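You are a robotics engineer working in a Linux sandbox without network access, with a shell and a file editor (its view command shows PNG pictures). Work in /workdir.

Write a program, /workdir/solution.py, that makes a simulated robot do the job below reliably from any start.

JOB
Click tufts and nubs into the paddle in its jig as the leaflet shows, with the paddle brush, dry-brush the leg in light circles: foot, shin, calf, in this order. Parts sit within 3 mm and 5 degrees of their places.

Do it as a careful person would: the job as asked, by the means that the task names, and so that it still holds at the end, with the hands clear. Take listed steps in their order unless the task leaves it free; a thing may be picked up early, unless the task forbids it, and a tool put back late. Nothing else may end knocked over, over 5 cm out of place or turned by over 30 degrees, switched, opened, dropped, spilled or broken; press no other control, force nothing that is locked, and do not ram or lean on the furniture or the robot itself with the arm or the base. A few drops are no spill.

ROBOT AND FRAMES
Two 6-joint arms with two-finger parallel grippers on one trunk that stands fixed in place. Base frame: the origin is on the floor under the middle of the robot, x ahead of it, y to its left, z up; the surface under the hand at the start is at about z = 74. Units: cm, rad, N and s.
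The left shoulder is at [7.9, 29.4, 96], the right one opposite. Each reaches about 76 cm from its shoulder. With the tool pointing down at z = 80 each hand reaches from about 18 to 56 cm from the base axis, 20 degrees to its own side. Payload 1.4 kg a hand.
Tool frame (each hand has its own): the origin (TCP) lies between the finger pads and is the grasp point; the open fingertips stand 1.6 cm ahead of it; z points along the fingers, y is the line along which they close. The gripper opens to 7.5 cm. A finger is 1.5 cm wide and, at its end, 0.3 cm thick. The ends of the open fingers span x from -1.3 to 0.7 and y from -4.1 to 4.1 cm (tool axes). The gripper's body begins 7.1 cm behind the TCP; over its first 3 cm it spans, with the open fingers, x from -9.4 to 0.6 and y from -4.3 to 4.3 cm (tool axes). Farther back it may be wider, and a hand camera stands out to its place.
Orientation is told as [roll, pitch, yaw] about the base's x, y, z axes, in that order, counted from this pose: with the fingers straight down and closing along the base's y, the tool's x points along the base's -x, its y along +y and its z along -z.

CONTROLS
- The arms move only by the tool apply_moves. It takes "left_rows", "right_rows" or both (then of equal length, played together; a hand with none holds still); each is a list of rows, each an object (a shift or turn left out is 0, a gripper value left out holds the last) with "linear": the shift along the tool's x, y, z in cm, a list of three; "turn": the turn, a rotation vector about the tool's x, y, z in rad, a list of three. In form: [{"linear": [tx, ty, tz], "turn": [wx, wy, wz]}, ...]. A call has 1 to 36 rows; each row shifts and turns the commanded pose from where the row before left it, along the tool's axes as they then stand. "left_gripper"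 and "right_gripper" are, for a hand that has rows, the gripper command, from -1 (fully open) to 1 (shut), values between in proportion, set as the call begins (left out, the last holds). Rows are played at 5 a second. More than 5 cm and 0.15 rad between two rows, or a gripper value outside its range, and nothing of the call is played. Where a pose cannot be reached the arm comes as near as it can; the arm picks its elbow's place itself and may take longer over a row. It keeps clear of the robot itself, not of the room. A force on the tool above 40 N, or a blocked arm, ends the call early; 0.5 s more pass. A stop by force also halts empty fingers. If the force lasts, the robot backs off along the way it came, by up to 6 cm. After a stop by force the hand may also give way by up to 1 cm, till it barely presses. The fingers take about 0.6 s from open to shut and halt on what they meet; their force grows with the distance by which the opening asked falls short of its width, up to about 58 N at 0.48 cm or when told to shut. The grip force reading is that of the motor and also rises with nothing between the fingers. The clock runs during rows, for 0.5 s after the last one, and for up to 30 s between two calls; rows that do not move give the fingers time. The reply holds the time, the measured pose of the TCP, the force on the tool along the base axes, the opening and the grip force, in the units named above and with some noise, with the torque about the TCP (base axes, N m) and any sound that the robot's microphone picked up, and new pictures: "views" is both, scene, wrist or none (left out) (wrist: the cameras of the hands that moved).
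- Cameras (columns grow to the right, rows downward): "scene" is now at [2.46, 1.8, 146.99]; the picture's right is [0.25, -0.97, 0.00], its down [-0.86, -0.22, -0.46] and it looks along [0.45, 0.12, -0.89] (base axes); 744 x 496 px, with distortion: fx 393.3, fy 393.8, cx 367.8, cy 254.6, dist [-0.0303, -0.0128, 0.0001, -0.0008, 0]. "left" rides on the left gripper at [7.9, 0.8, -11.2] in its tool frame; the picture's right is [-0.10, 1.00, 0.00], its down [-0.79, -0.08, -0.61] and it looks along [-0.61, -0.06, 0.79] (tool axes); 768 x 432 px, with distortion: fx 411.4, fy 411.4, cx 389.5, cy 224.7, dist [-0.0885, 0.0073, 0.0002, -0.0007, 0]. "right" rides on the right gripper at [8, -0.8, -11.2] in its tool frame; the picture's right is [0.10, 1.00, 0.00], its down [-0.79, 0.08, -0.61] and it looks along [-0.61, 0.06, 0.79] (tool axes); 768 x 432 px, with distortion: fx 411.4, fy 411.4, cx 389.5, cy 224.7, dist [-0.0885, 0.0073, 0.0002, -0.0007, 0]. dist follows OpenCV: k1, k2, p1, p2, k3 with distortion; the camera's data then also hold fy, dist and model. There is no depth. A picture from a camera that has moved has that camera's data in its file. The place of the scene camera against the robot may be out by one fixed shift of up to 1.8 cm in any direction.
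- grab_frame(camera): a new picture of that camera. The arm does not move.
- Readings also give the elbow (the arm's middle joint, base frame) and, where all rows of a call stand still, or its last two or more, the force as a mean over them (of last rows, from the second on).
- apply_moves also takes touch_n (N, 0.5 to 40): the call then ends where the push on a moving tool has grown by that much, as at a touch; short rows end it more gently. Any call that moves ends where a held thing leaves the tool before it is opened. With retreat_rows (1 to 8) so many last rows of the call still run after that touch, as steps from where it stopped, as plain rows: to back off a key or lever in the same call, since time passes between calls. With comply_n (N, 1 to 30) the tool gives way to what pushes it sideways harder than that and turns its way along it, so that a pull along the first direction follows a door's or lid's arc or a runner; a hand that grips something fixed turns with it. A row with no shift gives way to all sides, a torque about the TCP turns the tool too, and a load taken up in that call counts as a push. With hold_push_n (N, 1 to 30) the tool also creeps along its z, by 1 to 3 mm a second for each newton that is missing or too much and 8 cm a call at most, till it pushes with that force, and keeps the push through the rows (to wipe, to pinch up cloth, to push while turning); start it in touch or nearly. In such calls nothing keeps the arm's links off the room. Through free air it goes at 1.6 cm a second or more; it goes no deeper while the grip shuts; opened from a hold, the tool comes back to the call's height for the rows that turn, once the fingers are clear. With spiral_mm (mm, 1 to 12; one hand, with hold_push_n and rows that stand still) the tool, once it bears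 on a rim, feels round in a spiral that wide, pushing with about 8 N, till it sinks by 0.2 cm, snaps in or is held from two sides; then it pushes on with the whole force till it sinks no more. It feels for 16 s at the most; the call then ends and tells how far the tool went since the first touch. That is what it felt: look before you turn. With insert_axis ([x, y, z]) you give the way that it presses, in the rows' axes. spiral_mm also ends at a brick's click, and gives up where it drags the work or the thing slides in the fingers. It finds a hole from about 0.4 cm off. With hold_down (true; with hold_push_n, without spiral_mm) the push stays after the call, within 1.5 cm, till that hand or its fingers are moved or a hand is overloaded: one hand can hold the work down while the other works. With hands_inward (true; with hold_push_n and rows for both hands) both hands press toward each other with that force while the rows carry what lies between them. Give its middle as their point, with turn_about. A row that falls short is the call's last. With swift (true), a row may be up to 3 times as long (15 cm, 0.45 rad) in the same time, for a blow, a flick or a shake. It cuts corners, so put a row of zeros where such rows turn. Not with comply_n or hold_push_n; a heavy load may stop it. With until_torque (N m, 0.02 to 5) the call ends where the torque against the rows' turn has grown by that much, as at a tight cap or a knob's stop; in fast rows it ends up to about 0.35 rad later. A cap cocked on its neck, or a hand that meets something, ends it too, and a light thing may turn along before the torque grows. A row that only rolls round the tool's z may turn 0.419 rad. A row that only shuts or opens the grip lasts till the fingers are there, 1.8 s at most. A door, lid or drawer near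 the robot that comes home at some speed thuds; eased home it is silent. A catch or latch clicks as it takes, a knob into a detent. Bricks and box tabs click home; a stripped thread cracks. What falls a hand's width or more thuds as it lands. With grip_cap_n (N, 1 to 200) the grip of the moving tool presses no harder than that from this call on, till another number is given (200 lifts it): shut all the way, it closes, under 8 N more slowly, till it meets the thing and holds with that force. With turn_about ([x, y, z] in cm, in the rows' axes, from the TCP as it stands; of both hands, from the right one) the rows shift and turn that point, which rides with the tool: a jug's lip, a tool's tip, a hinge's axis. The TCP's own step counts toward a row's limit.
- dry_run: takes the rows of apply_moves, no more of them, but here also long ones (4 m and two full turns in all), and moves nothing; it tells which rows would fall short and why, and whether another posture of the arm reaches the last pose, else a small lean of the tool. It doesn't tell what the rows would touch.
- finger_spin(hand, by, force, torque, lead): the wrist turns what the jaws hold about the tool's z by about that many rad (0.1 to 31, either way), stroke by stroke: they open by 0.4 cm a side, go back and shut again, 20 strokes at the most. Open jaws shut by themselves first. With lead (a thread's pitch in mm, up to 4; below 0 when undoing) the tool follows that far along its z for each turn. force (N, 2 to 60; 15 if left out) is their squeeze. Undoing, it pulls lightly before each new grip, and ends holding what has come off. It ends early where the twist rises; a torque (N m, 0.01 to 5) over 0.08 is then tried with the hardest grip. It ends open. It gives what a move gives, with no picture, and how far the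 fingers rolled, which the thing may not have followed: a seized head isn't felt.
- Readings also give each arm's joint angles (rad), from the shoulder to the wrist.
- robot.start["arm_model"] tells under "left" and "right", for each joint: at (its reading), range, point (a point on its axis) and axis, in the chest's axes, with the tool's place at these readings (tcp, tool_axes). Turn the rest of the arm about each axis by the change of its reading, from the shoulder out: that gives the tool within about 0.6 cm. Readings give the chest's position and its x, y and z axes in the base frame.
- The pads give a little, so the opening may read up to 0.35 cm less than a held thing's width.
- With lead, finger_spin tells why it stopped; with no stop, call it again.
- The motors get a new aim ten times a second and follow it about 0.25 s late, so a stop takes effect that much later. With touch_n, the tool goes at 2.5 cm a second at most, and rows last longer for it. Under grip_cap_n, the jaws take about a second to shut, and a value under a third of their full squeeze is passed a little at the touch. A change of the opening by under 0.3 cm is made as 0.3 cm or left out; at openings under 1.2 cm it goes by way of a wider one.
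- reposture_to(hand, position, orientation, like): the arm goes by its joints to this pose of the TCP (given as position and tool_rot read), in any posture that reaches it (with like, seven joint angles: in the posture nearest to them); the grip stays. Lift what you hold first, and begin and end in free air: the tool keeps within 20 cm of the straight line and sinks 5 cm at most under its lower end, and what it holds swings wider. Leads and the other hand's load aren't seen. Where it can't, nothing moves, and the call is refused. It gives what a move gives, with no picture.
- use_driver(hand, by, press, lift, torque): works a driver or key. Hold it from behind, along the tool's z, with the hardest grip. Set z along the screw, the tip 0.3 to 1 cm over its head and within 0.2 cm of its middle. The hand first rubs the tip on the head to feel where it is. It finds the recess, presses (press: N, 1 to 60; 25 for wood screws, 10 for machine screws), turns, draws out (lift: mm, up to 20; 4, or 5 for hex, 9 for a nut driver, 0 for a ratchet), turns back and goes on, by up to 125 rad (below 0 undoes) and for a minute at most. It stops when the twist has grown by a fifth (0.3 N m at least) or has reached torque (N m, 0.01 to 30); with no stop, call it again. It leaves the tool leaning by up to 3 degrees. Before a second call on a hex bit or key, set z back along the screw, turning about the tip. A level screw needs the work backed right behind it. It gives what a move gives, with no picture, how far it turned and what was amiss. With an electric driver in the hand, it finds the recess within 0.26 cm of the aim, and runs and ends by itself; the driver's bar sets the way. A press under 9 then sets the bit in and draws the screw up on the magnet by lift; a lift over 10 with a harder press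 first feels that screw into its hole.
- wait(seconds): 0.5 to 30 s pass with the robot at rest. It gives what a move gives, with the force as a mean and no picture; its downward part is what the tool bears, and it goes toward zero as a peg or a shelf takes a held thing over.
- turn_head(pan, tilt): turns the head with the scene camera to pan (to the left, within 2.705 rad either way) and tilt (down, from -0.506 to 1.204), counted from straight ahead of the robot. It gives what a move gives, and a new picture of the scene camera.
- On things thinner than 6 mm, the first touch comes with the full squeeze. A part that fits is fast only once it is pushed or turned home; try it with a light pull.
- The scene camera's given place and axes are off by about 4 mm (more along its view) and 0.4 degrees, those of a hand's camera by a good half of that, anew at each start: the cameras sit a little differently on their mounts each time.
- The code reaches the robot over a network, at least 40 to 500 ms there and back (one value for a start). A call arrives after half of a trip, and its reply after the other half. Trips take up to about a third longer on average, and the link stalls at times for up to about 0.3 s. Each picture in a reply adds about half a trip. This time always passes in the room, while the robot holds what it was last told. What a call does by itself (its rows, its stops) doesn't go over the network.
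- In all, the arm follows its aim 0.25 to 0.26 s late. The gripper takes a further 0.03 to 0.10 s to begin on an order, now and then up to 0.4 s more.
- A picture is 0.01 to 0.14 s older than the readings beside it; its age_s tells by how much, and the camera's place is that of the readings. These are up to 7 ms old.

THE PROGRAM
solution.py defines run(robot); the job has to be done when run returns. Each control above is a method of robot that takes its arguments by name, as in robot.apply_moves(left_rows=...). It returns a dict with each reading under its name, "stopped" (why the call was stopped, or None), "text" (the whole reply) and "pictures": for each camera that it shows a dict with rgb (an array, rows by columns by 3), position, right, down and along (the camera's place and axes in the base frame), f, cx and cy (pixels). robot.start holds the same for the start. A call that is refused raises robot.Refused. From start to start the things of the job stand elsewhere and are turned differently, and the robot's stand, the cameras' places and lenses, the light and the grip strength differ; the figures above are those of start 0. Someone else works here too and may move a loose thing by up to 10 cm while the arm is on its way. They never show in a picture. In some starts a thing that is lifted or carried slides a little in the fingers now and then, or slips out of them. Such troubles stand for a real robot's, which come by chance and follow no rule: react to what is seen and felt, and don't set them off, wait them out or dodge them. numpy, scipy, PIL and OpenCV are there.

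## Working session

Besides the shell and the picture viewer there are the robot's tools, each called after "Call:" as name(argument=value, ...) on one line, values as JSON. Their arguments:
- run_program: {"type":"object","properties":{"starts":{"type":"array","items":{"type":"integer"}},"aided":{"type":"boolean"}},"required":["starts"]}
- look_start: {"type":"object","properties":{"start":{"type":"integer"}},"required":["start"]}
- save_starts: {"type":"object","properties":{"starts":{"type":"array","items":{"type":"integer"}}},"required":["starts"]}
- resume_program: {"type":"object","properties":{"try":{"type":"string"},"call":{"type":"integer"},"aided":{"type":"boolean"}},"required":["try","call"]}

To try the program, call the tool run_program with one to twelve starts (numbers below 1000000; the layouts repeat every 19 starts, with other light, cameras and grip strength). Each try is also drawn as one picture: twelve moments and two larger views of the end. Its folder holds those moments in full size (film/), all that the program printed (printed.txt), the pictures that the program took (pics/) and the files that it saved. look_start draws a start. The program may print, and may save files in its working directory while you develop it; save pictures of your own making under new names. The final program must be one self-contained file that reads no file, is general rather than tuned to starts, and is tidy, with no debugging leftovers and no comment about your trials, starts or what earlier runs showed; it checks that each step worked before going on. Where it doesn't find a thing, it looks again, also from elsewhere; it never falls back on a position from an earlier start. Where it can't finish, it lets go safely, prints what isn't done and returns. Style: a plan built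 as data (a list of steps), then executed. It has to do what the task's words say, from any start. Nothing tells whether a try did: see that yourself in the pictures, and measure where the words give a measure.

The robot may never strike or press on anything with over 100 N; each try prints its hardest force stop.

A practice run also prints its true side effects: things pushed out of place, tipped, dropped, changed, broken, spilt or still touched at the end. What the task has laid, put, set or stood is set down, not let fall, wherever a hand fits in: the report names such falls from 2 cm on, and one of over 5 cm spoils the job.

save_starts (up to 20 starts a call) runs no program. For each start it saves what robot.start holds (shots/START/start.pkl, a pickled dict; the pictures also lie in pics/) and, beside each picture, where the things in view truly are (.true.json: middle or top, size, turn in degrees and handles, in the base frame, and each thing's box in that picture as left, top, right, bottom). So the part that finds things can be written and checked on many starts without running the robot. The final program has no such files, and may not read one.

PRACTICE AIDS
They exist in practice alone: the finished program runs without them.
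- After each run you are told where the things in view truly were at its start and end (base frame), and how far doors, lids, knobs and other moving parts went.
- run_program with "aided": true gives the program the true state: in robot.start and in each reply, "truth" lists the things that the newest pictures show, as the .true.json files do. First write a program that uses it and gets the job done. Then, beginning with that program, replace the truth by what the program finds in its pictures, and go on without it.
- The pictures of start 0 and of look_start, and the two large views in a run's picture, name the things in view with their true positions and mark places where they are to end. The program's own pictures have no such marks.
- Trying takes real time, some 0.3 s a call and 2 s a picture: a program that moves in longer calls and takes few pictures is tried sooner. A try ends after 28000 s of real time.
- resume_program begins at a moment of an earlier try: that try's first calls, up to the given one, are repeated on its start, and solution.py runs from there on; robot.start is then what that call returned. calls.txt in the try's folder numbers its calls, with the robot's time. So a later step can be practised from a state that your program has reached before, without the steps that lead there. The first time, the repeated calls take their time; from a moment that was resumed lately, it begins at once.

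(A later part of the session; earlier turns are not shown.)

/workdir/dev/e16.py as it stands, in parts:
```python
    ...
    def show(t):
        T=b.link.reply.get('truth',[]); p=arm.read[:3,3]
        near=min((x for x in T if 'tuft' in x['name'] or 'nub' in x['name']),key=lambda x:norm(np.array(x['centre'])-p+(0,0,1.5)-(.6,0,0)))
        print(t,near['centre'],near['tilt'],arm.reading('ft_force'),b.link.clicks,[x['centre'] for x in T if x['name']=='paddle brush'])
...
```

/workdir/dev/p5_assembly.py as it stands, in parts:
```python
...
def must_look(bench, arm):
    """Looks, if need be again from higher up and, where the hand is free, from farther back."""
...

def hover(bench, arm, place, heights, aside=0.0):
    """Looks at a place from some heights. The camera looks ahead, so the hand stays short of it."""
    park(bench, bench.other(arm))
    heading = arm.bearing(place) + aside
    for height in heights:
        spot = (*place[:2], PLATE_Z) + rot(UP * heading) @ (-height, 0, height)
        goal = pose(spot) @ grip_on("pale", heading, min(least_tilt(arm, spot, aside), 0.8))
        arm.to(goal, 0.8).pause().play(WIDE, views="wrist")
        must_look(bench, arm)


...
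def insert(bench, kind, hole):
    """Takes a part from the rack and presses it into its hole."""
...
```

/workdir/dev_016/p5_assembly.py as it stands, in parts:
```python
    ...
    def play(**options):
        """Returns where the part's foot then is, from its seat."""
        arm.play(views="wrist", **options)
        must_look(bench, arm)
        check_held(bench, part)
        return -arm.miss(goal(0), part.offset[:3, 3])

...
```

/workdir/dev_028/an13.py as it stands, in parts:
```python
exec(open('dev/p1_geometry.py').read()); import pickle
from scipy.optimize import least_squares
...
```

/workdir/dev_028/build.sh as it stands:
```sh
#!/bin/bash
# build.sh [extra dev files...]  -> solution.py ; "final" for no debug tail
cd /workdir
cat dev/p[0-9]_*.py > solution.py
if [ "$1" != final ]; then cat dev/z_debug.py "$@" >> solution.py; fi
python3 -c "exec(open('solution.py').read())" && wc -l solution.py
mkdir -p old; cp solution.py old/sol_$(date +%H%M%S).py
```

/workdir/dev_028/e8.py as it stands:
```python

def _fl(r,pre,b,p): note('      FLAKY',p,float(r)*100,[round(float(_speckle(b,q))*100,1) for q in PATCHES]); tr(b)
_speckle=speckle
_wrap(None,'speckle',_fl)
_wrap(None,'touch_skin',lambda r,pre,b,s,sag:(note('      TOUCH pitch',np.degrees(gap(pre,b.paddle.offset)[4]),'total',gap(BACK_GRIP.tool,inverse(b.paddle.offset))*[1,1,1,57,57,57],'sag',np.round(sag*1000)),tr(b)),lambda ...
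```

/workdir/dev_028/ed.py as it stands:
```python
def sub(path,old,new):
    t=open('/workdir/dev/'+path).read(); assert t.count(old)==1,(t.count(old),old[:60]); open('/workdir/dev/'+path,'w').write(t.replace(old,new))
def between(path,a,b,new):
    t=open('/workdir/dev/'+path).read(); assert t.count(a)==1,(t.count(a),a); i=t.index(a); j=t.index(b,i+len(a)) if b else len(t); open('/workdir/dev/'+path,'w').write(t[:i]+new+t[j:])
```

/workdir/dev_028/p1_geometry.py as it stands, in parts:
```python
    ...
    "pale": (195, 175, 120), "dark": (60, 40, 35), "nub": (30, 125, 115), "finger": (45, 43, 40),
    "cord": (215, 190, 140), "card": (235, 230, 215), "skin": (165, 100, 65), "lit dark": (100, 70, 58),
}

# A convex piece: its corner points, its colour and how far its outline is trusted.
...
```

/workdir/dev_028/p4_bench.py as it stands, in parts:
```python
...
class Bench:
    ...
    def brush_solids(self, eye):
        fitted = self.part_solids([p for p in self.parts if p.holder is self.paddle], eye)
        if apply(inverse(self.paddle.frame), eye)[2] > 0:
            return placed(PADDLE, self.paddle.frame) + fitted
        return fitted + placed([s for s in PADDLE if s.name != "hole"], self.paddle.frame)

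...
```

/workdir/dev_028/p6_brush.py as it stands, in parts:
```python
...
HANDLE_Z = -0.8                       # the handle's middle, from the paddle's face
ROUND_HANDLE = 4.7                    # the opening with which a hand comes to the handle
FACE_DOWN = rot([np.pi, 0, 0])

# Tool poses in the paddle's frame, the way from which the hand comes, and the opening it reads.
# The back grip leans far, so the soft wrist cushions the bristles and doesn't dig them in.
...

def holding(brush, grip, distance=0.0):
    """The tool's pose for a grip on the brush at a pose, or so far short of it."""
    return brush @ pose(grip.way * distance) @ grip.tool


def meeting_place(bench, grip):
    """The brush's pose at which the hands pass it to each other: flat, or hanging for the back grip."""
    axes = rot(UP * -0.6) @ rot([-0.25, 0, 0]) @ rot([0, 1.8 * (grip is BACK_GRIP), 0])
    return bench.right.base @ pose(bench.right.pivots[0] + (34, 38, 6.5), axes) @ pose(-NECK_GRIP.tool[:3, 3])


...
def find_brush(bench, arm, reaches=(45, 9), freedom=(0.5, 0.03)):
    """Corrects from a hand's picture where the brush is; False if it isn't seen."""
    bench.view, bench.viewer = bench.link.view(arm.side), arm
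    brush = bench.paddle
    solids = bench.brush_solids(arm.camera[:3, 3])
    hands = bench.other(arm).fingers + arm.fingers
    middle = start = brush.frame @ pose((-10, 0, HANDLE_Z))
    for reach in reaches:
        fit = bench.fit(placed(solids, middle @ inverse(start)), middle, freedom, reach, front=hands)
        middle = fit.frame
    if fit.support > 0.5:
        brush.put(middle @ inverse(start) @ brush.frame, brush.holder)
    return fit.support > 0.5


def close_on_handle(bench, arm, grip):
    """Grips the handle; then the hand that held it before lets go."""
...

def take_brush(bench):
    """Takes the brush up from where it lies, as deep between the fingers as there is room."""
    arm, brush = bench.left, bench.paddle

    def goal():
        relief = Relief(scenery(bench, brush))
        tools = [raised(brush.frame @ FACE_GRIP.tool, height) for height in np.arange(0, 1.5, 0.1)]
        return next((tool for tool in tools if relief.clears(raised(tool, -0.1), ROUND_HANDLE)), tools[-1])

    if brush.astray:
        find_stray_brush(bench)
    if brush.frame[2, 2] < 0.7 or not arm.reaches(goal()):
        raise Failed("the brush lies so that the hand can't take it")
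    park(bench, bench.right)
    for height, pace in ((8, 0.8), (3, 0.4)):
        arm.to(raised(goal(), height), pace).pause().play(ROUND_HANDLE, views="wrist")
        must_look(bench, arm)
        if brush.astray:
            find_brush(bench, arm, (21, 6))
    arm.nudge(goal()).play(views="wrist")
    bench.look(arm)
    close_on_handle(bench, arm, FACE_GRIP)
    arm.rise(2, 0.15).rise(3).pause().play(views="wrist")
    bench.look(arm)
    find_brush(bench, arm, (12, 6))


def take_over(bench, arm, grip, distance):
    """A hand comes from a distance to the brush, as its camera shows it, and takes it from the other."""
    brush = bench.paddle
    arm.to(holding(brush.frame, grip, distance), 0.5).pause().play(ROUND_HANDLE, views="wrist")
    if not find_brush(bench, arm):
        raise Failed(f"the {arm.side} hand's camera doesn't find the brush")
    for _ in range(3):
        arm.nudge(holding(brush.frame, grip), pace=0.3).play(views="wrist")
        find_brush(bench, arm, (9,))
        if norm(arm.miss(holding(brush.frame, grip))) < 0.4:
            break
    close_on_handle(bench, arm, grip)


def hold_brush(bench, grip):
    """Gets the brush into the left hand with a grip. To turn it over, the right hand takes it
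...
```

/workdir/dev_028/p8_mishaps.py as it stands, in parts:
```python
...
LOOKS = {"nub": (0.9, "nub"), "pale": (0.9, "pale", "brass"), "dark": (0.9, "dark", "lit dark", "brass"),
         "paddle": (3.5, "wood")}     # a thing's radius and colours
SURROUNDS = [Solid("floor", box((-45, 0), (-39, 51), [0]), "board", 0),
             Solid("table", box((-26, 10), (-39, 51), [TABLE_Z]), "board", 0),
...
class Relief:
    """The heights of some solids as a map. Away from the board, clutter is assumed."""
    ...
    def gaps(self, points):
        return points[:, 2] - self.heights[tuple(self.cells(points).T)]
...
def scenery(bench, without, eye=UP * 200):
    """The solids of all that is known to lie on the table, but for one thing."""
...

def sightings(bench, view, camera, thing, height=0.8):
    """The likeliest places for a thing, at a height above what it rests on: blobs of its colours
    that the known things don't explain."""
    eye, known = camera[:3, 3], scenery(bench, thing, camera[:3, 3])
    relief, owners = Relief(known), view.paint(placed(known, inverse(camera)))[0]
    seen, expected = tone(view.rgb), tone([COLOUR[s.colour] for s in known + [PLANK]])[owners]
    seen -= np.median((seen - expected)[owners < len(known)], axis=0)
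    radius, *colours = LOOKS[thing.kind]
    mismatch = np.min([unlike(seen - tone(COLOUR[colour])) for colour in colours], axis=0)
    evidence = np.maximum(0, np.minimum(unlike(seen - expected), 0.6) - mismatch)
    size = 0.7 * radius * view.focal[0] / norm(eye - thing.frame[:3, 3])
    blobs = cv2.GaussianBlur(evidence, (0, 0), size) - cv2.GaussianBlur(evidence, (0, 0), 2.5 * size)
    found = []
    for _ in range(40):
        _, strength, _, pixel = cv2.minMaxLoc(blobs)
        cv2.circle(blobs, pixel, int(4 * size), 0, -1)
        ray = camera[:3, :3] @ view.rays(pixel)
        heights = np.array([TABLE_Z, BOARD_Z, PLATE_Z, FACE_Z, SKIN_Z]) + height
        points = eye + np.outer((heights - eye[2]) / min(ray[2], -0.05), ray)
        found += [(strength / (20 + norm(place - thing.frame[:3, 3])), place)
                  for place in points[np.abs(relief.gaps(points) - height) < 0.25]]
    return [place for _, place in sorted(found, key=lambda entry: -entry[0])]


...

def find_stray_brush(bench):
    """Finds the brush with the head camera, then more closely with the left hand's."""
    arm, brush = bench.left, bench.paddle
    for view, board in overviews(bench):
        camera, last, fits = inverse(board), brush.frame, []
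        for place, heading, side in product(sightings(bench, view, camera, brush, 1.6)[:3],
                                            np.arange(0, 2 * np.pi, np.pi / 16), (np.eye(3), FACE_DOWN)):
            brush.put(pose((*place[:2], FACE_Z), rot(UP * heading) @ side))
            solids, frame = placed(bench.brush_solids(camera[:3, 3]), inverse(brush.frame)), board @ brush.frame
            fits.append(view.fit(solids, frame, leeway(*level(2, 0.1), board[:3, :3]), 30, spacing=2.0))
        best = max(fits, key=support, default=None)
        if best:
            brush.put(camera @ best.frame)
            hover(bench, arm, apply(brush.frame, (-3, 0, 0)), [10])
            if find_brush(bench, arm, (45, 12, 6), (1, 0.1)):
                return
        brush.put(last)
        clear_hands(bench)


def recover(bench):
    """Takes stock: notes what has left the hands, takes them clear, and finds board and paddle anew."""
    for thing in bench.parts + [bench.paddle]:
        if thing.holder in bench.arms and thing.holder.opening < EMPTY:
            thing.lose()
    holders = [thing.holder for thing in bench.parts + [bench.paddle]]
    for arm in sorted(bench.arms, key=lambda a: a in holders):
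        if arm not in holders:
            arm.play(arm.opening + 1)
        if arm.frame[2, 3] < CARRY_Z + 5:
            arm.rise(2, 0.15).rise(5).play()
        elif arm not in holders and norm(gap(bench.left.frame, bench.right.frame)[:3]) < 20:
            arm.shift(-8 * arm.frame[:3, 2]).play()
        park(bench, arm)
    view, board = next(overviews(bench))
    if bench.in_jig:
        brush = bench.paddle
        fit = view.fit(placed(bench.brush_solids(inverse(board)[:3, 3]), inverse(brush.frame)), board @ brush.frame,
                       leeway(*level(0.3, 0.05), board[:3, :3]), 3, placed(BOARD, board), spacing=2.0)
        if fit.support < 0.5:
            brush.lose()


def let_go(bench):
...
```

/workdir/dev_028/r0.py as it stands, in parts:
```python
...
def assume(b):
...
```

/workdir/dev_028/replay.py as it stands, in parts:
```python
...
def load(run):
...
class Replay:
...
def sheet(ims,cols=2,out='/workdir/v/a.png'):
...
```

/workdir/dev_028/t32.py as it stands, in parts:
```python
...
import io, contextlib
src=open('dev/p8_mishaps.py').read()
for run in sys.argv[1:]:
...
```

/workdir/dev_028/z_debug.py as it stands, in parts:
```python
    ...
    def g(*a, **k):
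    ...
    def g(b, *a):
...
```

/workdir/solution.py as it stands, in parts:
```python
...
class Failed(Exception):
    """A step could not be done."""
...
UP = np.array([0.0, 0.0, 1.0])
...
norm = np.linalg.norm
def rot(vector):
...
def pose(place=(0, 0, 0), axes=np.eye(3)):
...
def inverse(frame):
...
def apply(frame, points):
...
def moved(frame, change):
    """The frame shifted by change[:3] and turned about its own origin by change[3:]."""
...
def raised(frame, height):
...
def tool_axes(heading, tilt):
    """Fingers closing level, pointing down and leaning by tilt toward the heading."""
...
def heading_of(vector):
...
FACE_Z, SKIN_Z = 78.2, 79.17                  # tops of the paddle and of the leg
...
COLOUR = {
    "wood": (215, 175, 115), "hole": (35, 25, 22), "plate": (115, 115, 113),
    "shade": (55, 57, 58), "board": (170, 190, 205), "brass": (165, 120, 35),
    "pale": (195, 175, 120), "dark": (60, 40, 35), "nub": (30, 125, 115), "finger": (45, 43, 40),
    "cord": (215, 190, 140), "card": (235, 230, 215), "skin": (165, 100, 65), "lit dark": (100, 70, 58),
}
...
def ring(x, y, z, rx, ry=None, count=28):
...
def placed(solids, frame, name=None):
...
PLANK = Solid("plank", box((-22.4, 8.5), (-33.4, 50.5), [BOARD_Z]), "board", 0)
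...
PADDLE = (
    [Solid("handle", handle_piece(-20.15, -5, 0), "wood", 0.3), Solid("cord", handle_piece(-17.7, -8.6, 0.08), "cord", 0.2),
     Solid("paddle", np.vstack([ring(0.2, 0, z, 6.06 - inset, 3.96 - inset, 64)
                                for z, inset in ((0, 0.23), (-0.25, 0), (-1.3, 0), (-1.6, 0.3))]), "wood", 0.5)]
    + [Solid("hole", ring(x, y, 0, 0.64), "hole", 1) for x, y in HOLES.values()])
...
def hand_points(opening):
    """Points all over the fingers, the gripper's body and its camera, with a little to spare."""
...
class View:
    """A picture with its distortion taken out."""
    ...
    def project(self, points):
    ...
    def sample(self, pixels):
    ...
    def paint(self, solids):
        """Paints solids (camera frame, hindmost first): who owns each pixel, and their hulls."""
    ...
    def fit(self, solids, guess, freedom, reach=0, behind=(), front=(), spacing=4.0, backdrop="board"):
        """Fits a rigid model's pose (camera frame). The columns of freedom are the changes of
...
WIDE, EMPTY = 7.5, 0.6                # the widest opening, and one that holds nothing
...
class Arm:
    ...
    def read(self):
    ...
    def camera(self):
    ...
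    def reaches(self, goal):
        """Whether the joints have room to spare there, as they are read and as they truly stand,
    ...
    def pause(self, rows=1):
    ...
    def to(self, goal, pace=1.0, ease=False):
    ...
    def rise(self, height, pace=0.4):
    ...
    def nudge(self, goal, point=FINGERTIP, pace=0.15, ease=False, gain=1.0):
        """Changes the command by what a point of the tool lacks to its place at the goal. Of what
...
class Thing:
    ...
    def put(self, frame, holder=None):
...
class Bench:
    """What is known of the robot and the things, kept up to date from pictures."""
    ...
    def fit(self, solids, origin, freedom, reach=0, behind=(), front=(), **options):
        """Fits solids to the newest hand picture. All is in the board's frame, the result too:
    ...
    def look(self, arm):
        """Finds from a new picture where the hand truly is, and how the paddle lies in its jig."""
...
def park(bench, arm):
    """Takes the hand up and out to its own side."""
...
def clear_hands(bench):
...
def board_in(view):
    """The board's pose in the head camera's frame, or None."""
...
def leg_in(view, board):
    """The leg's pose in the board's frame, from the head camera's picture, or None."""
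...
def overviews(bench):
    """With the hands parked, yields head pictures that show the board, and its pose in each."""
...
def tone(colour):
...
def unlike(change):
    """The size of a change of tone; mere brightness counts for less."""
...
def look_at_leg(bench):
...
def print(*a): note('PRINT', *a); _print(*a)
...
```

```bash
cd /workdir; python3 - <<'E'
import sys; sys.path.insert(0,'dev')
from ed import *
between('p6_brush.py','''# Tool poses in the paddle's''','''def holding''','''# A tool pose in the paddle's frame, the way from which the hand comes, and the opening it reads.
Grip = namedtuple("Grip", "tool way width")


def handle_grip(side, lean, along=-17.3):
    """A grip from the paddle's face (side 1) or back (side -1), the fingers leaning toward its head."""
    axes = tool_axes(0, lean) if side > 0 else FACE_DOWN @ tool_axes(np.pi, -lean)
    return Grip(pose((along, 0, HANDLE_Z), axes), side * UP, 2.34)


FACE_GRIP = handle_grip(1, 0.4, -15.5)
BACK_GRIP = handle_grip(-1, 0.75, -13.5)    # leaning far, the soft wrist cushions the bristles
NECK_GRIP = Grip(pose((-7.3, 0, HANDLE_Z), rot(UP * 0.25) @ rot([-np.pi / 2, 0, 0])), np.array([0, -1, 0]), 1.5)


''')
between('p6_brush.py','''    """The brush's pose at which the hands pass''','''    return bench.right.base''','''    """The brush's pose at which the hands pass it to each other, pitched to suit the left hand's grip."""
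    pitch = 0.905 * (np.pi / 2 + heading_of(grip.tool[[0, 2], 2]) - 0.4)
    pitch %= 2 * np.pi * 0.905 if pitch < -1 else np.inf
    axes = rot(UP * -0.6) @ rot([-0.25, 0, 0]) @ rot([0, pitch, 0])
''')
sub('p6_brush.py','''    pitch = 0.905 * (np.pi / 2 + heading_of(grip.tool[[0, 2], 2]) - 0.4)
    pitch %= 2 * np.pi * 0.905 if pitch < -1 else np.inf
    axes = rot(UP * -0.6) @ rot([-0.25, 0, 0]) @ rot([0, pitch, 0])
''','''    tilt = np.arctan2(grip.tool[0, 2], -grip.tool[2, 2]) % (2 * np.pi)
    axes = rot(UP * -0.6) @ rot([-0.25, 0, 0]) @ rot([0, 0.9 * (tilt - 0.4), 0])
''')
between('p6_brush.py','''def take_brush''','''def take_over''','''def look_around(bench, arm):
    """Checks the hand's place against the leg or the board, whichever it is over, if they show."""
    over_leg = apply(inverse(bench.leg), arm.frame[:3, 3])[1] > -14
    return look_at_leg(bench) if over_leg else bench.look(arm)


def at_handle(brush, relief, grip, roll):
    """The tool's pose for a grip on the lying brush, and by how much it is raised to clear the ground."""
    tool = brush.frame @ moved(grip.tool, np.array([0, 0, 0, roll, 0, 0]))
    height = max(0, 0.1 - relief.gaps(apply(tool, hand_points(ROUND_HANDLE))).min())
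    return raised(tool, height), height


def way_to_handle(bench, relief):
    """The best grip for the left hand on the brush as it lies, and its roll about the handle."""
    arm, brush = bench.left, bench.paddle
    side, options = np.sign(brush.frame[2, 2]), []
    leans = (0.1, 0.25, 0.4, 0.55, 0.7) if side > 0 else (-0.55, -0.35, -0.15, 0.1, 0.25, 0.4)
    for grip, roll in product([FACE_GRIP] * int(side) + [handle_grip(side, lean) for lean in leans],
                              (0, 0.2, -0.2, 0.4, -0.4)):
        tool, height = at_handle(brush, relief, grip, roll)
        if height < 2:
            options.append((height + 3 * abs(roll) + 0.5 * (grip is not FACE_GRIP) + tool[2, 2], grip, roll, tool))
    for _, grip, roll, tool in sorted(options, key=lambda option: option[0]):
        if arm.reaches(tool) and arm.reaches(raised(tool, 5)):
            return grip, roll
    raise Failed("the brush lies so that the hand can't take it")


def take_brush(bench):
    """Takes the brush up from where it lies, as deep between the fingers as there is room."""
    arm, brush = bench.left, bench.paddle
    if brush.astray:
        find_stray_brush(bench)
    relief = Relief(scenery(bench, brush))
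    grip, roll = way_to_handle(bench, relief)
    park(bench, bench.right)
    for height, pace in ((8, 0.8), (3, 0.4)):
        arm.to(raised(at_handle(brush, relief, grip, roll)[0], height), pace).pause().play(ROUND_HANDLE, views="wrist")
        if brush.astray:
            look_around(bench, arm)
            find_brush(bench, arm, (21, 6), (0.5, 0.015))
        else:
            must_look(bench, arm)
    arm.nudge(at_handle(brush, relief, grip, roll)[0]).play()
    close_on_handle(bench, arm, grip)
    arm.rise(2, 0.15).rise(3).pause().play(views="wrist")
    look_around(bench, arm)
    find_brush(bench, arm, (12, 6))


''')
sub('p5_assembly.py','def hover(bench, arm, place, heights, aside=0.0):','def hover(bench, arm, place, heights, aside=0.0, look=must_look):')
sub('p5_assembly.py','''play(WIDE, views="wrist")
        must_look(bench, arm)''','''play(WIDE, views="wrist")
        look(bench, arm)''')
between('p8_mishaps.py','''def sightings''','''    blobs = ''','''def unexplained(bench, view, camera, thing):
    """For each pixel, how much more it looks like a thing than like what is known to be there."""
    known = scenery(bench, thing, camera[:3, 3])
    owners = view.paint(placed(known, inverse(camera)))[0]
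    seen, expected = tone(view.rgb), tone([COLOUR[s.colour] for s in known + [PLANK]])[owners]
    seen -= np.median((seen - expected)[owners < len(known)], axis=0)
    mismatch = np.min([unlike(seen - tone(COLOUR[colour])) for colour in LOOKS[thing.kind]], axis=0)
    return np.maximum(0, np.minimum(unlike(seen - expected), 0.6) - mismatch)


def sightings(bench, view, camera, thing, height=0.8):
    """The likeliest places for a part, at a height above what it rests on."""
    eye, relief, evidence = camera[:3, 3], Relief(scenery(bench, thing)), unexplained(bench, view, camera, thing)
    size = 0.63 * view.focal[0] / norm(eye - thing.frame[:3, 3])
''')
between('p8_mishaps.py','LOOKS = ','SURROUNDS = ','''LOOKS = {"nub": ["nub"], "pale": ["pale", "brass"], "dark": ["dark", "lit dark", "brass"],
         "paddle": ["wood", "cord", "pale", "nub"]}
''')
between('p8_mishaps.py','def find_stray_brush','def recover','''def brush_in(bench, view, camera):
    """The level pose at which the paddle's shape covers most of what looks like it in the head picture."""
    pitch, corner = 0.5, (-35, -45, FACE_Z)
    grid = np.stack(np.mgrid[:110, :200, :1], -1)[:, :, 0] * pitch + corner
    pixels = view.project(apply(inverse(camera), grid)).astype(np.float32)
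    above, found = cv2.remap(unexplained(bench, view, camera, bench.paddle), pixels, None, cv2.INTER_LINEAR), []
    above = np.minimum(above, 0.25)
    for heading in np.arange(0, 2 * np.pi, np.pi / 36):
        shape = np.zeros((101, 101), np.float32)
        for solid in placed(PADDLE, pose(axes=rot(UP * heading))):
            cv2.fillConvexPoly(shape, cv2.convexHull(np.round(solid.points[:, 1::-1] / pitch + 50).astype(np.int32)), 1)
        match = cv2.filter2D(above, -1, shape - cv2.GaussianBlur(shape, (0, 0), 6), borderType=cv2.BORDER_CONSTANT)
        found.append((match.max(), pose(grid[np.unravel_index(match.argmax(), match.shape)], rot(UP * heading))))
    frame = max(found, key=lambda entry: entry[0])[1]
    spots = np.vstack([ring(0, 0, 0, 4 * share, 2.5 * share) for share in (0.3, 0.65, 1)])
    light = view.sample(view.project(apply(inverse(camera) @ frame, spots[None])))[..., 0]
    return frame if light.std() > 0.14 * light.mean() else frame @ pose(axes=FACE_DOWN)     # the back is plain


def find_stray_brush(bench):
    """Finds the brush with the head camera, then with the left hand's how high each end of it lies."""
    arm, brush = bench.left, bench.paddle
    for view, board in overviews(bench):
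        eye, seen, fits = inverse(board)[:3, 3], brush_in(bench, view, inverse(board)), []
        brush.put(seen)
        hover(bench, arm, apply(seen, (-7, 0, 0)), [11], look=look_around)
        for heights in product((76.5, 78.5, 80.5, 82.5), (76.3, 79)):
            head, end = (eye + (point - eye) * (height - eye[2]) / (point[2] - eye[2])
                         for point, height in zip(apply(seen, [(0, 0, 0), (-19, 0, 0)]), heights))
            axes = rot(np.cross(seen[:3, 0], head - end) / norm(head - end)) @ seen[:3, :3]
            brush.put(pose(head, axes) @ pose(-UP * HANDLE_Z))
            fits.append((find_brush(bench, arm, (45, 12, 6), (1, 0.1)), brush.frame))
        found, frame = max(fits, key=lambda entry: entry[0])
        brush.put(frame)
        if found:
            return
        clear_hands(bench)


''')
sub('p6_brush.py','''where the brush is; False if it isn't seen."""''','''where the brush is; how much of its outline shows, 0 if it isn't seen."""''')
sub('p6_brush.py','''    if fit.support > 0.5:
        brush.put(middle @ inverse(start) @ brush.frame, brush.holder)
    return fit.support > 0.5''','''    if fit.support < 0.5:
        return 0.0
    brush.put(middle @ inverse(start) @ brush.frame, brush.holder)
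    return fit.support''')
E
dev/build.sh dev/r0.py dev/e8.py
cat > dev/an40.py <<'E'
"""offline test of brush_in on head pictures: RUN:call ..."""
import sys; sys.path.insert(0,'/workdir/dev'); from replay import *
exec(open('/workdir/solution.py').read())
ims=[]
for a in sys.argv[1:]:
    run,cs=a.split(':'); L=load(run)
    for c in ([n for n,l in enumerate(L) if l[0]=='turn_head'][int(cs[1:]):][:1] if cs[0]=='h' else map(int,cs.split(','))):
        b=Bench(Replay(L,0)); assume(b); v=View(L[c][2]['pictures']['scene']); board=board_in(v)
        if board is None: print(a,'no board'); continue
        b.leg=leg_in(v,board); nl=b.leg is None
        if nl: b.leg=pose((-6.9,29,SKIN_Z))
        t=time.time(); F=brush_in(b,v,inverse(board)); t=time.time()-t
        spots = np.vstack([ring(0, 0, 0, 4 * share, 2.5 * share) for share in (0.3, 0.65, 1)]); li=v.sample(v.project(apply(board@F,spots[None])))[...,0]
        print(run,c,'noleg'*nl,F[:3,3],round(heading_of(F[:3,0]),2),F[2,2],round(float(li.std()/li.mean()),2),round(t,1))
        ev=unexplained(b,v,inverse(board),b.paddle); im=v.rgb.copy(); px=v.project(apply(board@F,[(0,0,0),(-20,0,0),(-7,0,0)])).astype(int)
        e=cv2.cvtColor(np.clip(ev*600,0,255).astype(np.uint8),cv2.COLOR_GRAY2RGB); cv2.line(e,tuple(px[0].tolist()),tuple(px[1].tolist()),(255,0,0))
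        ims+=[cv2.getRectSubPix(x,(220,200),tuple(px[2].astype(float))) for x in (im,e)]
sheet(ims,6)
E
python3 dev/an40.py 028_start113:194,197 028_start48:h-1 024_start122:h-1 024_start116:h-1 028_start117:153 028_start116:h-1 028_start55:h-1 028_start46:h-1 028_start39:h-1 028_start112:h-1 028_start115:h-1
```

```text
1907 solution.py
028_start113 194  [4.50 -7.50 78.20] -1.05 1.0 0.37 0.3
028_start113 197  [4.50 -7.50 78.20] -1.05 1.0 0.38 0.3
028_start48 81  [-16.00 -6.50 78.20] -0.35 1.0 0.27 0.3
024_start122 237  [-1.00 0.00 78.20] 0.0 1.0 0.37 0.2
024_start116 300  [-1.50 -4.00 78.20] 0.7 1.0 0.29 0.2
028_start117 153  [0.00 0.00 78.20] 0.0 1.0 0.41 0.2
028_start116 200  [15.50 23.00 78.20] 1.75 -1.0 0.13 0.2
028_start55 181  [0.50 0.00 78.20] 0.0 1.0 0.36 0.2
028_start46 151  [0.00 0.00 78.20] 0.0 1.0 0.38 0.2
028_start39 190  [0.50 0.00 78.20] 0.0 1.0 0.44 0.2
028_start112 169  [0.50 0.00 78.20] 0.0 1.0 0.34 0.2
028_start115 207  [0.00 0.00 78.20] 0.0 1.0 0.44 0.2
```

View /workdir/v/a.png

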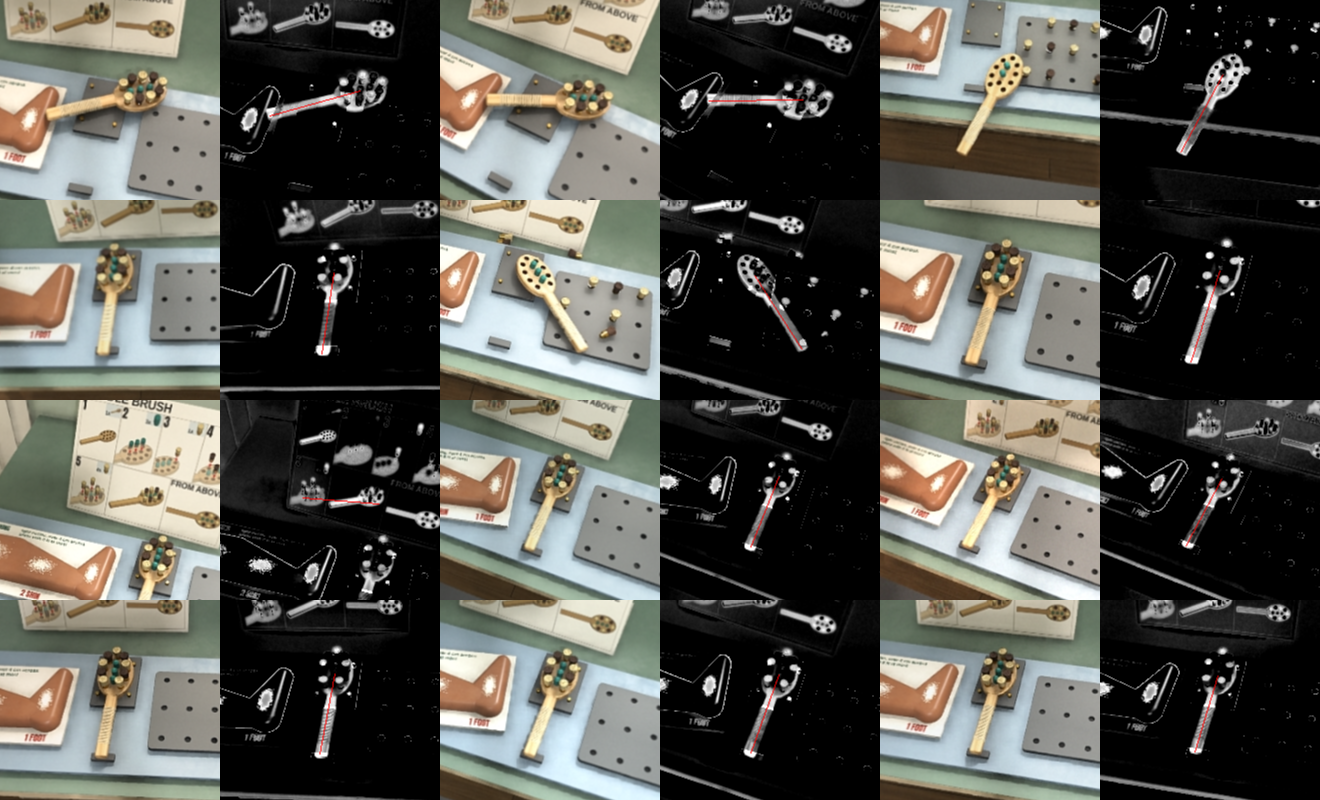

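```bash
cd /workdir; python3 - <<'E'
import sys; sys.path.insert(0,'dev')
from ed import *
sub('p8_mishaps.py','np.mgrid[:110, :200, :1]','np.mgrid[:94, :200, :1]')
sub('p8_mishaps.py','["wood", "cord", "pale", "nub"]','["wood", "lit wood", "pale", "lit dark", "nub"]')
sub('p1_geometry.py','''"lit dark": (100, 70, 58),
''','''"lit dark": (100, 70, 58),
    "lit wood": (250, 215, 145),
''')
E
dev/build.sh dev/r0.py dev/e8.py
python3 dev/an40.py 028_start113:194,197 028_start48:h-1 024_start122:h-1 024_start116:h-1 028_start117:153 028_start116:h-1 028_start55:h-1 028_start46:h-1 | cut -c1-80
cat > dev/an41.py <<'E'
import io,contextlib
find_stray_brush=lambda b:None; look_around=lambda *a:True
def rest(x,y,h,side):
    F=pose((x,y,90),rot(UP*h)@(np.eye(3) if side>0 else FACE_DOWN))@pose((7,0,0)); b.paddle.put(F); b.paddle.astray=True
    R=Relief(scenery(b,b.paddle)); best=None
    for p in np.arange(-.4,.41,.02):
        G=F@pose((-3,0,0),rot([0,p,0]))@pose((3,0,0)); b.paddle.put(G); P=np.vstack([s.points for s in b.brush_solids(UP*200)])
        G=raised(G,-R.gaps(P).min()); z=apply(G,(-4,0,0))[2]
        if best is None or z<best[0]: best=z,G
    b.paddle.put(best[1]); return R
if sys.argv[4]=='map':
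    take_brush(b); print(b.grip is FACE_GRIP); park(b,b.left)
    for side in (1,-1):
        for x,y in ((-7,-8),(-7,2),(-7,12),(-7,25),(-7,38)):
            row=''
            for h in np.arange(-3,3.1,.5):
                R=rest(x,y,h,side)
                try: g,r=way_to_handle(b,R); row+=' %4.1f/%1d/%3.1f'%(np.arcsin(g.tool[0,2]),abs(r)*10,at_handle(b.paddle,R,g,r)[1])
                except Failed: row+='     -     '
            print(side,y,row)
else:
    for a in sys.argv[4:]:
        print(a)
        with contextlib.redirect_stdout(io.StringIO()):
            for arm in b.arms: park(b,arm)
        rest(*map(float,a.split(','))); hold_brush(b,BACK_GRIP)
E
python3 dev/mock.py 46.4 15.3 "exec(open('dev/an41.py').read())" map | tail -11;  python3 dev/mock.py 56.4 5.3 "exec(open('dev/an41.py').read())" map | tail -11; python3 dev/mock.py 56.4 20.3 "exec(open('dev/an41.py').read())" map | tail -11
```

```text
1908 solution.py
028_start113 194  [-31.00 19.00 78.20] -1.75 -0.9999999999999998 0.09 0.3
028_start113 197  [4.50 -7.50 78.20] -1.05 1.0 0.38 0.3
028_start48 81  [-32.00 -39.00 78.20] -1.48 -1.0 0.12 0.3
024_start122 237  [-31.00 -39.00 78.20] -1.66 0.9999999999999999 0.21 0.3
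024_start116 300  [-32.00 -39.00 78.20] -1.48 -1.0 0.09 0.3
028_start117 153  [0.50 0.00 78.20] 0.0 1.0 0.42 0.3
028_start116 200  [-32.00 -39.00 78.20] -1.48 -1.0 0.09 0.3
028_start55 181  [-31.00 -39.00 78.20] -1.66 -0.9999999999999999 0.08 0.3
028_start46 151  [-31.00 -39.00 78.20] -1.66 0.9999999999999999 0.17 0.3
  left rows 9 low 83.8 xmax 6.2 margin 0.31 hands 49.5 brush-other 54.4 [-0.62 0.02 1.80 1.23 1.57 -0.02]
1 -8      -          -       0.4/0/0.0  0.4/0/0.8  0.4/0/0.0  0.4/0/0.0  0.4/0/0.8  0.4/0/0.7  0.4/0/0.8     -          -          -          -     
1 2      -          -       0.4/0/0.9  0.4/0/0.6  0.4/0/0.9  0.4/0/0.2  0.4/0/0.0  0.4/0/0.2  0.4/0/0.0     -          -          -          -     
1 12      -          -          -       0.4/0/0.0  0.4/0/0.7  0.1/0/0.0  0.4/0/0.0  0.4/0/0.0  0.4/0/0.0  0.1/0/0.0     -          -          -     
1 25      -          -          -          -       0.4/0/0.8  0.1/0/0.0  0.4/0/0.0  0.1/0/0.0  0.4/0/0.8  0.4/0/0.8  0.1/2/0.3     -          -     
1 38      -          -          -          -       0.4/0/0.8  0.1/0/0.0  0.4/0/0.0  0.1/0/0.0  0.4/0/0.8  0.4/0/0.0  0.4/0/0.8     -          -     
-1 -8      -      -0.6/0/0.0  0.1/0/0.0  0.1/0/0.0     -          -          -      -0.1/0/0.5 -0.1/0/0.3 -0.1/0/0.2 -0.1/0/0.0 -0.3/0/0.0 -0.6/0/0.0
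-1 2  -0.6/2/0.0 -0.6/2/1.6  0.1/0/0.5  0.1/0/0.5  0.4/4/1.6     -          -      -0.1/0/0.7 -0.6/0/0.0 -0.6/0/0.1 -0.6/0/0.1 -0.3/2/0.3 -0.6/2/1.0
-1 12      -      -0.6/0/0.0 -0.1/0/1.3 -0.1/0/0.8  0.1/0/0.0     -          -       0.4/0/0.0 -0.3/0/0.0 -0.3/0/0.2 -0.3/0/0.0 -0.6/2/0.0     -     
-1 25      -      -0.6/0/0.0  0.1/0/0.0  0.1/0/0.0  0.1/0/0.0  0.1/0/0.0     -          -       0.4/0/0.0  0.1/0/0.0  0.1/0/0.0 -0.6/2/0.3     -     
-1 38      -      -0.6/0/0.0 -0.3/0/0.0 -0.6/0/0.2  0.1/0/0.0 -0.1/0/0.0  0.2/4/0.1     -          -      -0.1/0/0.4  0.1/0/0.0 -0.6/0/0.0     -     
  left rows 12 low 83.8 xmax 6.2 margin 0.31 hands 40.7 brush-other 45.9 [-0.62 0.02 1.79 1.23 1.57 -0.02]
1 -8      -          -       0.4/2/0.1  0.4/0/0.8  0.4/0/0.0  0.4/0/0.0  0.4/0/0.8  0.4/0/0.7  0.4/4/1.7     -          -          -          -     
1 2      -          -       0.4/0/0.9  0.4/0/0.6  0.4/0/0.9  0.4/0/0.2  0.4/0/0.0  0.4/0/0.2  0.4/0/0.0     -          -          -          -     
1 12      -          -       0.1/0/0.6  0.4/0/0.0  0.4/0/0.7  0.1/0/0.0  0.4/0/0.0  0.4/0/0.0  0.4/0/0.0     -          -          -          -     
1 25      -          -          -       0.4/0/0.8  0.4/0/0.8  0.1/0/0.0  0.4/0/0.0  0.1/0/0.0  0.4/0/0.8  0.4/0/0.8     -          -          -     
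1 38      -          -          -          -       0.4/0/0.8  0.1/0/0.0  0.4/0/0.0  0.1/0/0.0  0.4/0/0.8  0.4/0/0.0  0.1/0/0.8     -          -     
-1 -8      -      -0.6/2/0.0  0.1/2/0.0     -          -          -          -      -0.1/0/0.5 -0.6/2/0.9 -0.6/4/1.2     -          -          -     
-1 2  -0.6/2/0.0     -      -0.1/0/0.5  0.1/0/0.5     -          -          -      -0.1/0/0.7 -0.6/0/0.0 -0.6/2/0.4 -0.6/4/0.8     -          -     
-1 12      -      -0.6/0/0.0 -0.1/0/1.3 -0.1/0/0.8     -          -          -       0.4/0/0.0 -0.3/0/0.0 -0.3/0/0.2 -0.6/2/0.5 -0.6/4/0.3     -     
-1 25      -      -0.6/0/0.0 -0.1/0/0.0  0.1/0/0.0  0.1/0/0.0     -          -          -       0.1/0/0.0  0.1/0/0.0 -0.1/0/0.0 -0.6/2/0.3     -     
-1 38      -      -0.6/2/0.0 -0.6/0/0.0 -0.6/0/0.2  0.1/0/0.0     -          -          -          -      -0.1/0/0.4 -0.1/0/0.0 -0.6/0/0.0     -     
  left rows 9 low 83.8 xmax 6.2 margin 0.31 hands 55.5 brush-other 60.2 [-0.62 0.02 1.79 1.23 1.57 -0.02]
1 -8      -          -       0.4/0/0.0  0.4/0/0.8  0.4/0/0.0  0.4/0/0.0  0.4/0/0.8  0.4/0/0.7  0.4/0/0.8     -          -          -          -     
1 2      -          -          -       0.4/0/0.6  0.4/0/0.9  0.4/0/0.2  0.4/0/0.0  0.4/0/0.2  0.4/0/0.0  0.1/0/0.0     -          -          -     
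1 12      -          -          -       0.4/0/0.0  0.4/0/0.7  0.1/0/0.0  0.4/0/0.0  0.4/0/0.0  0.4/0/0.0  0.4/0/0.0     -          -          -     
1 25      -          -          -          -       0.4/0/0.8  0.1/0/0.0  0.4/0/0.0  0.1/0/0.0  0.4/0/0.8  0.4/0/0.8  0.1/0/0.8     -          -     
1 38      -          -          -          -       0.2/2/0.1  0.1/0/0.0  0.4/0/0.0  0.1/0/0.0  0.4/0/0.8  0.4/0/0.0  0.4/2/1.3     -          -     
-1 -8      -      -0.6/0/0.0  0.1/0/0.0  0.1/0/0.0     -          -          -       0.1/0/0.7 -0.1/0/0.3 -0.6/0/0.3 -0.6/0/0.0 -0.6/0/0.0 -0.6/0/0.0
-1 2  -0.6/2/0.0 -0.6/2/1.6 -0.1/0/0.5  0.1/0/0.5  0.4/0/0.7     -          -       0.2/4/1.2 -0.6/0/0.0 -0.6/0/0.1 -0.6/0/0.1 -0.3/2/0.3 -0.6/2/1.0
-1 12      -      -0.6/0/0.0 -0.3/0/1.4 -0.1/0/0.8  0.1/0/0.0     -          -          -      -0.3/0/0.0 -0.3/0/0.2 -0.3/0/0.0 -0.6/2/0.0     -     
-1 25      -          -      -0.6/0/0.0 -0.3/0/0.0  0.1/0/0.0  0.1/2/0.0     -          -          -       0.1/0/0.0 -0.1/0/0.0 -0.6/2/0.3     -     
-1 38      -          -      -0.6/4/0.0 -0.3/4/1.6 -0.1/2/0.0 -0.1/0/0.0     -          -          -       0.1/0/0.6  0.1/2/0.0 -0.6/2/0.0     -     
```

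```bash
cd /workdir; python3 - <<'E'
import sys; sys.path.insert(0,'dev')
from ed import *
sub('p8_mishaps.py','["wood", "lit wood", "pale", "lit dark", "nub"]','["wood", "lit wood", "pale", "nub"]')
E
dev/build.sh dev/r0.py dev/e8.py
python3 dev/an40.py 028_start113:194,197 028_start48:h-1 024_start122:h-1 024_start116:h-1 028_start117:153 028_start116:h-1 028_start55:h-1 028_start46:h-1 028_start39:h-1 028_start112:h-1 028_start115:h-1| cut -c1-80
python3 dev/mock.py 46.4 15.3 "exec(open('dev/an41.py').read())" -7,25,-1,-1 -7,12,2.0,-1 -7,25,0.5,1 | cut -c1-130
```

```text
1908 solution.py
028_start113 194  [4.50 -7.50 78.20] -1.05 1.0 0.37 0.3
028_start113 197  [4.50 -7.50 78.20] -1.05 1.0 0.38 0.2
028_start48 81  [-16.00 -6.50 78.20] -0.35 1.0 0.27 0.2
024_start122 237  [-1.00 0.00 78.20] 0.0 1.0 0.37 0.2
024_start116 300  [-1.50 -4.00 78.20] 0.7 1.0 0.29 0.2
028_start117 153  [0.00 0.00 78.20] 0.0 1.0 0.41 0.2
028_start116 200  [0.00 0.50 78.20] 0.0 1.0 0.37 0.2
028_start55 181  [0.50 0.00 78.20] 0.0 1.0 0.36 0.2
028_start46 151  [0.00 0.00 78.20] 0.0 1.0 0.38 0.2
028_start39 190  [0.50 0.00 78.20] 0.0 1.0 0.44 0.2
028_start112 169  [0.50 0.00 78.20] 0.0 1.0 0.34 0.2
028_start115 207  [0.00 0.00 78.20] 0.0 1.0 0.44 0.2
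  left rows 7 low 96.4 xmax -3.2 margin 0.18 hands 19.0 brush-other 99.0 [-0.62 0.02 1.80 1.23 1.57 -0.02]
  right rows 9 low 96.4 xmax -5.4 margin 0.16 hands 43.8 brush-other 99.0 [-0.62 0.02 1.80 1.23 1.57 -0.02]
-7,25,-1,-1
  left rows 16 low 89.0 xmax -6.1 margin 0.32 hands 73.6 brush-other 99.0 [-0.77 0.32 1.77 1.07 1.47 1.37]
  left rows 4 low 84.0 xmax -6.1 margin 0.53 hands 79.8 brush-other 99.0 [-0.77 0.39 1.89 0.88 1.47 1.37]
  left rows 6 low 81.0 xmax -6.2 margin 0.68 hands 80.1 brush-other 99.0 [-0.77 0.45 1.94 0.77 1.47 1.37]
  left rows 2 low 81.0 xmax -6.2 margin 0.69 hands 80.3 brush-other 99.0 [-0.77 0.45 1.94 0.77 1.47 1.37]
  left rows 6 low 79.8 xmax 1.6 margin 0.58 hands 79.9 brush-other 71.0 [-0.77 0.36 1.85 0.96 1.47 1.37]
  left rows 36 low 86.8 xmax 7.0 margin 0.28 hands 46.7 brush-other 45.8 [0.42 0.37 1.23 0.90 1.29 0.08]
  left rows 2 low 87.2 xmax 7.3 margin 0.61 hands 45.7 brush-other 45.6 [0.44 0.41 1.16 0.93 1.28 0.03]
  right rows 17 low 92.3 xmax -6.2 margin 0.31 hands 7.7 brush-other 3.6 [0.74 0.05 2.53 -0.94 1.52 0.77]
  right rows 6 low 90.8 xmax -2.9 margin 0.57 hands 4.0 brush-other 1.5 [0.78 0.29 2.32 -0.96 1.56 0.78]
  right rows 2 low 90.8 xmax -3.7 margin 0.58 hands 4.3 brush-other 0.1 [0.78 0.29 2.32 -0.96 1.56 0.78]
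  left rows 1 low 99.0 xmax 8.0 margin 0.61 hands 3.6 brush-other 1.1 [0.44 0.41 1.16 0.93 1.28 0.03]
  left rows 12 low 99.0 xmax 7.4 margin 0.38 hands 2.6 brush-other 1.1 [0.31 -0.33 1.99 1.15 1.23 -0.19]
  right rows 9 low 85.3 xmax 2.8 margin 0.49 hands 10.5 brush-other 13.1 [0.78 0.30 2.32 -1.05 1.43 0.21]
  left rows 9 low 99.0 xmax 0.4 margin 0.42 hands 1.2 brush-other 1.9 [0.39 0.08 1.54 0.95 1.25 -0.04]
  left rows 4 low 99.0 xmax 3.5 margin 0.59 hands 0.7 brush-other 1.1 [0.42 0.22 1.41 0.93 1.26 -0.01]
  left rows 2 low 99.0 xmax 2.9 margin 0.60 hands 1.4 brush-other 0.0 [0.42 0.22 1.41 0.93 1.26 -0.01]
  right rows 1 low 88.5 xmax -3.3 margin 0.49 hands 2.1 brush-other 1.5 [0.78 0.30 2.32 -1.05 1.43 0.21]
  right rows 6 low 88.9 xmax -4.3 margin 0.29 hands 2.9 brush-other 1.5 [0.66 -0.33 2.76 -0.86 1.31 0.21]
  right rows 15 low 91.9 xmax -9.3 margin 0.29 hands 11.8 brush-other 10.1 [-0.62 0.02 1.79 1.23 1.57 -0.02]
  left rows 25 low 85.3 xmax 2.8 margin 0.34 hands 49.3 brush-other 45.6 [-0.73 0.21 1.96 1.20 0.85 1.24]
-7,12,2.0,-1
  left rows 18 low 84.7 xmax 5.5 margin 0.33 hands 50.9 brush-other 99.0 [0.37 0.63 1.46 1.03 1.55 -0.77]
  left rows 4 low 79.7 xmax 5.5 margin 0.56 hands 51.1 brush-other 99.0 [0.37 0.70 1.55 0.87 1.55 -0.77]
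  left rows 6 low 76.7 xmax 5.5 margin 0.69 hands 51.8 brush-other 99.0 [0.37 0.75 1.59 0.77 1.55 -0.77]
  left rows 2 low 76.7 xmax 4.8 margin 0.76 hands 52.4 brush-other 99.0 [0.37 0.75 1.59 0.77 1.55 -0.77]
  left rows 6 low 77.4 xmax 4.8 margin 0.61 hands 51.3 brush-other 61.0 [0.37 0.67 1.52 0.93 1.55 -0.77]
  left rows 16 low 84.4 xmax 8.3 margin 0.33 hands 45.8 brush-other 46.2 [0.47 0.42 1.29 0.73 1.29 0.06]
  right rows 16 low 95.8 xmax -6.8 margin 0.33 hands 4.7 brush-other 3.6 [0.74 0.04 2.52 -0.83 1.57 1.16]
  right rows 6 low 94.3 xmax -3.5 margin 0.58 hands 2.0 brush-other 1.5 [0.77 0.27 2.31 -0.85 1.61 1.17]
  right rows 2 low 94.3 xmax -3.7 margin 0.68 hands 2.8 brush-other 0.1 [0.77 0.27 2.31 -0.85 1.61 1.17]
  left rows 1 low 99.0 xmax 8.9 margin 0.81 hands 2.1 brush-other 1.1 [0.47 0.42 1.29 0.73 1.29 0.06]
  left rows 13 low 99.0 xmax 8.7 margin 0.38 hands 1.4 brush-other 1.1 [0.31 -0.33 1.99 1.15 1.23 -0.19]
  right rows 14 low 85.3 xmax 4.6 margin 0.49 hands 8.7 brush-other 8.3 [0.78 0.30 2.32 -1.05 1.43 0.21]
  left rows 9 low 99.0 xmax 0.4 margin 0.42 hands 1.2 brush-other 1.9 [0.39 0.08 1.54 0.95 1.25 -0.04]
  left rows 4 low 99.0 xmax 3.5 margin 0.59 hands 0.7 brush-other 1.1 [0.42 0.22 1.41 0.93 1.26 -0.01]
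  left rows 2 low 99.0 xmax 2.9 margin 0.60 hands 1.4 brush-other 0.0 [0.42 0.22 1.41 0.93 1.26 -0.01]
  right rows 1 low 88.5 xmax -3.3 margin 0.49 hands 2.1 brush-other 1.5 [0.78 0.30 2.32 -1.05 1.43 0.21]
  right rows 5 low 88.9 xmax -4.3 margin 0.29 hands 2.9 brush-other 1.5 [0.66 -0.33 2.76 -0.86 1.31 0.21]
  right rows 15 low 91.9 xmax -9.3 margin 0.29 hands 11.8 brush-other 10.1 [-0.62 0.02 1.80 1.23 1.57 -0.02]
  left rows 25 low 85.3 xmax 2.8 margin 0.34 hands 49.4 brush-other 45.6 [-0.73 0.21 1.96 1.20 0.85 1.24]
-7,25,0.5,1
  left rows 5 low 86.5 xmax -5.9 margin 0.41 hands 66.0 brush-other 99.0 [-0.24 0.06 2.15 0.83 1.60 0.25]
  left rows 4 low 81.5 xmax -5.9 margin 0.78 hands 66.2 brush-other 99.0 [-0.24 0.16 2.27 0.61 1.60 0.25]
  left rows 6 low 78.5 xmax -5.9 margin 0.74 hands 66.8 brush-other 99.0 [-0.24 0.25 2.32 0.48 1.60 0.25]
  left rows 2 low 78.5 xmax -6.3 margin 0.74 hands 67.3 brush-other 99.0 [-0.24 0.25 2.32 0.48 1.60 0.25]
  left rows 6 low 79.2 xmax 5.0 margin 0.75 hands 66.4 brush-other 74.1 [-0.24 0.12 2.23 0.70 1.60 0.25]
  left rows 18 low 86.2 xmax 8.1 margin 0.50 hands 48.1 brush-other 43.8 [0.44 -0.01 1.94 0.87 1.28 -0.06]
  right rows 31 low 95.1 xmax -3.5 margin 0.10 hands 3.2 brush-other 3.6 [0.74 0.01 2.48 -0.57 1.12 -1.93]
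  right rows 6 low 93.6 xmax -0.2 margin 0.14 hands 0.2 brush-other 1.5 [0.78 0.25 2.28 -0.62 1.15 -1.91]
  right rows 2 low 94.6 xmax -0.2 margin 0.15 hands 1.1 brush-other 0.1 [0.78 0.25 2.28 -0.62 1.15 -1.91]
  left rows 1 low 93.6 xmax -5.2 margin 0.67 hands 0.4 brush-other 1.1 [0.44 -0.01 1.94 0.87 1.28 -0.06]
  left rows 7 low 94.9 xmax -5.3 margin 0.38 hands 1.3 brush-other 1.1 [0.31 -0.33 1.99 1.15 1.23 -0.19]
  right rows 27 low 85.2 xmax 5.4 margin 0.23 hands 8.3 brush-other 3.4 [0.78 0.30 2.32 -1.05 1.43 0.21]
  left rows 9 low 99.0 xmax 0.4 margin 0.42 hands 1.2 brush-other 1.9 [0.39 0.08 1.54 0.95 1.25 -0.04]
  left rows 4 low 99.0 xmax 3.5 margin 0.59 hands 0.7 brush-other 1.1 [0.42 0.22 1.41 0.93 1.26 -0.01]
  left rows 2 low 99.0 xmax 2.9 margin 0.60 hands 1.4 brush-other 0.0 [0.42 0.22 1.41 0.93 1.26 -0.01]
  right rows 1 low 88.5 xmax -3.3 margin 0.49 hands 2.1 brush-other 1.5 [0.78 0.30 2.32 -1.05 1.43 0.21]
  right rows 6 low 88.9 xmax -4.3 margin 0.29 hands 2.9 brush-other 1.5 [0.66 -0.33 2.76 -0.86 1.31 0.21]
  right rows 15 low 91.9 xmax -9.3 margin 0.29 hands 11.8 brush-other 10.1 [-0.62 0.02 1.80 1.23 1.57 -0.02]
  left rows 25 low 85.3 xmax 2.8 margin 0.34 hands 49.3 brush-other 45.6 [-0.73 0.21 1.96 1.20 0.85 1.24]
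```

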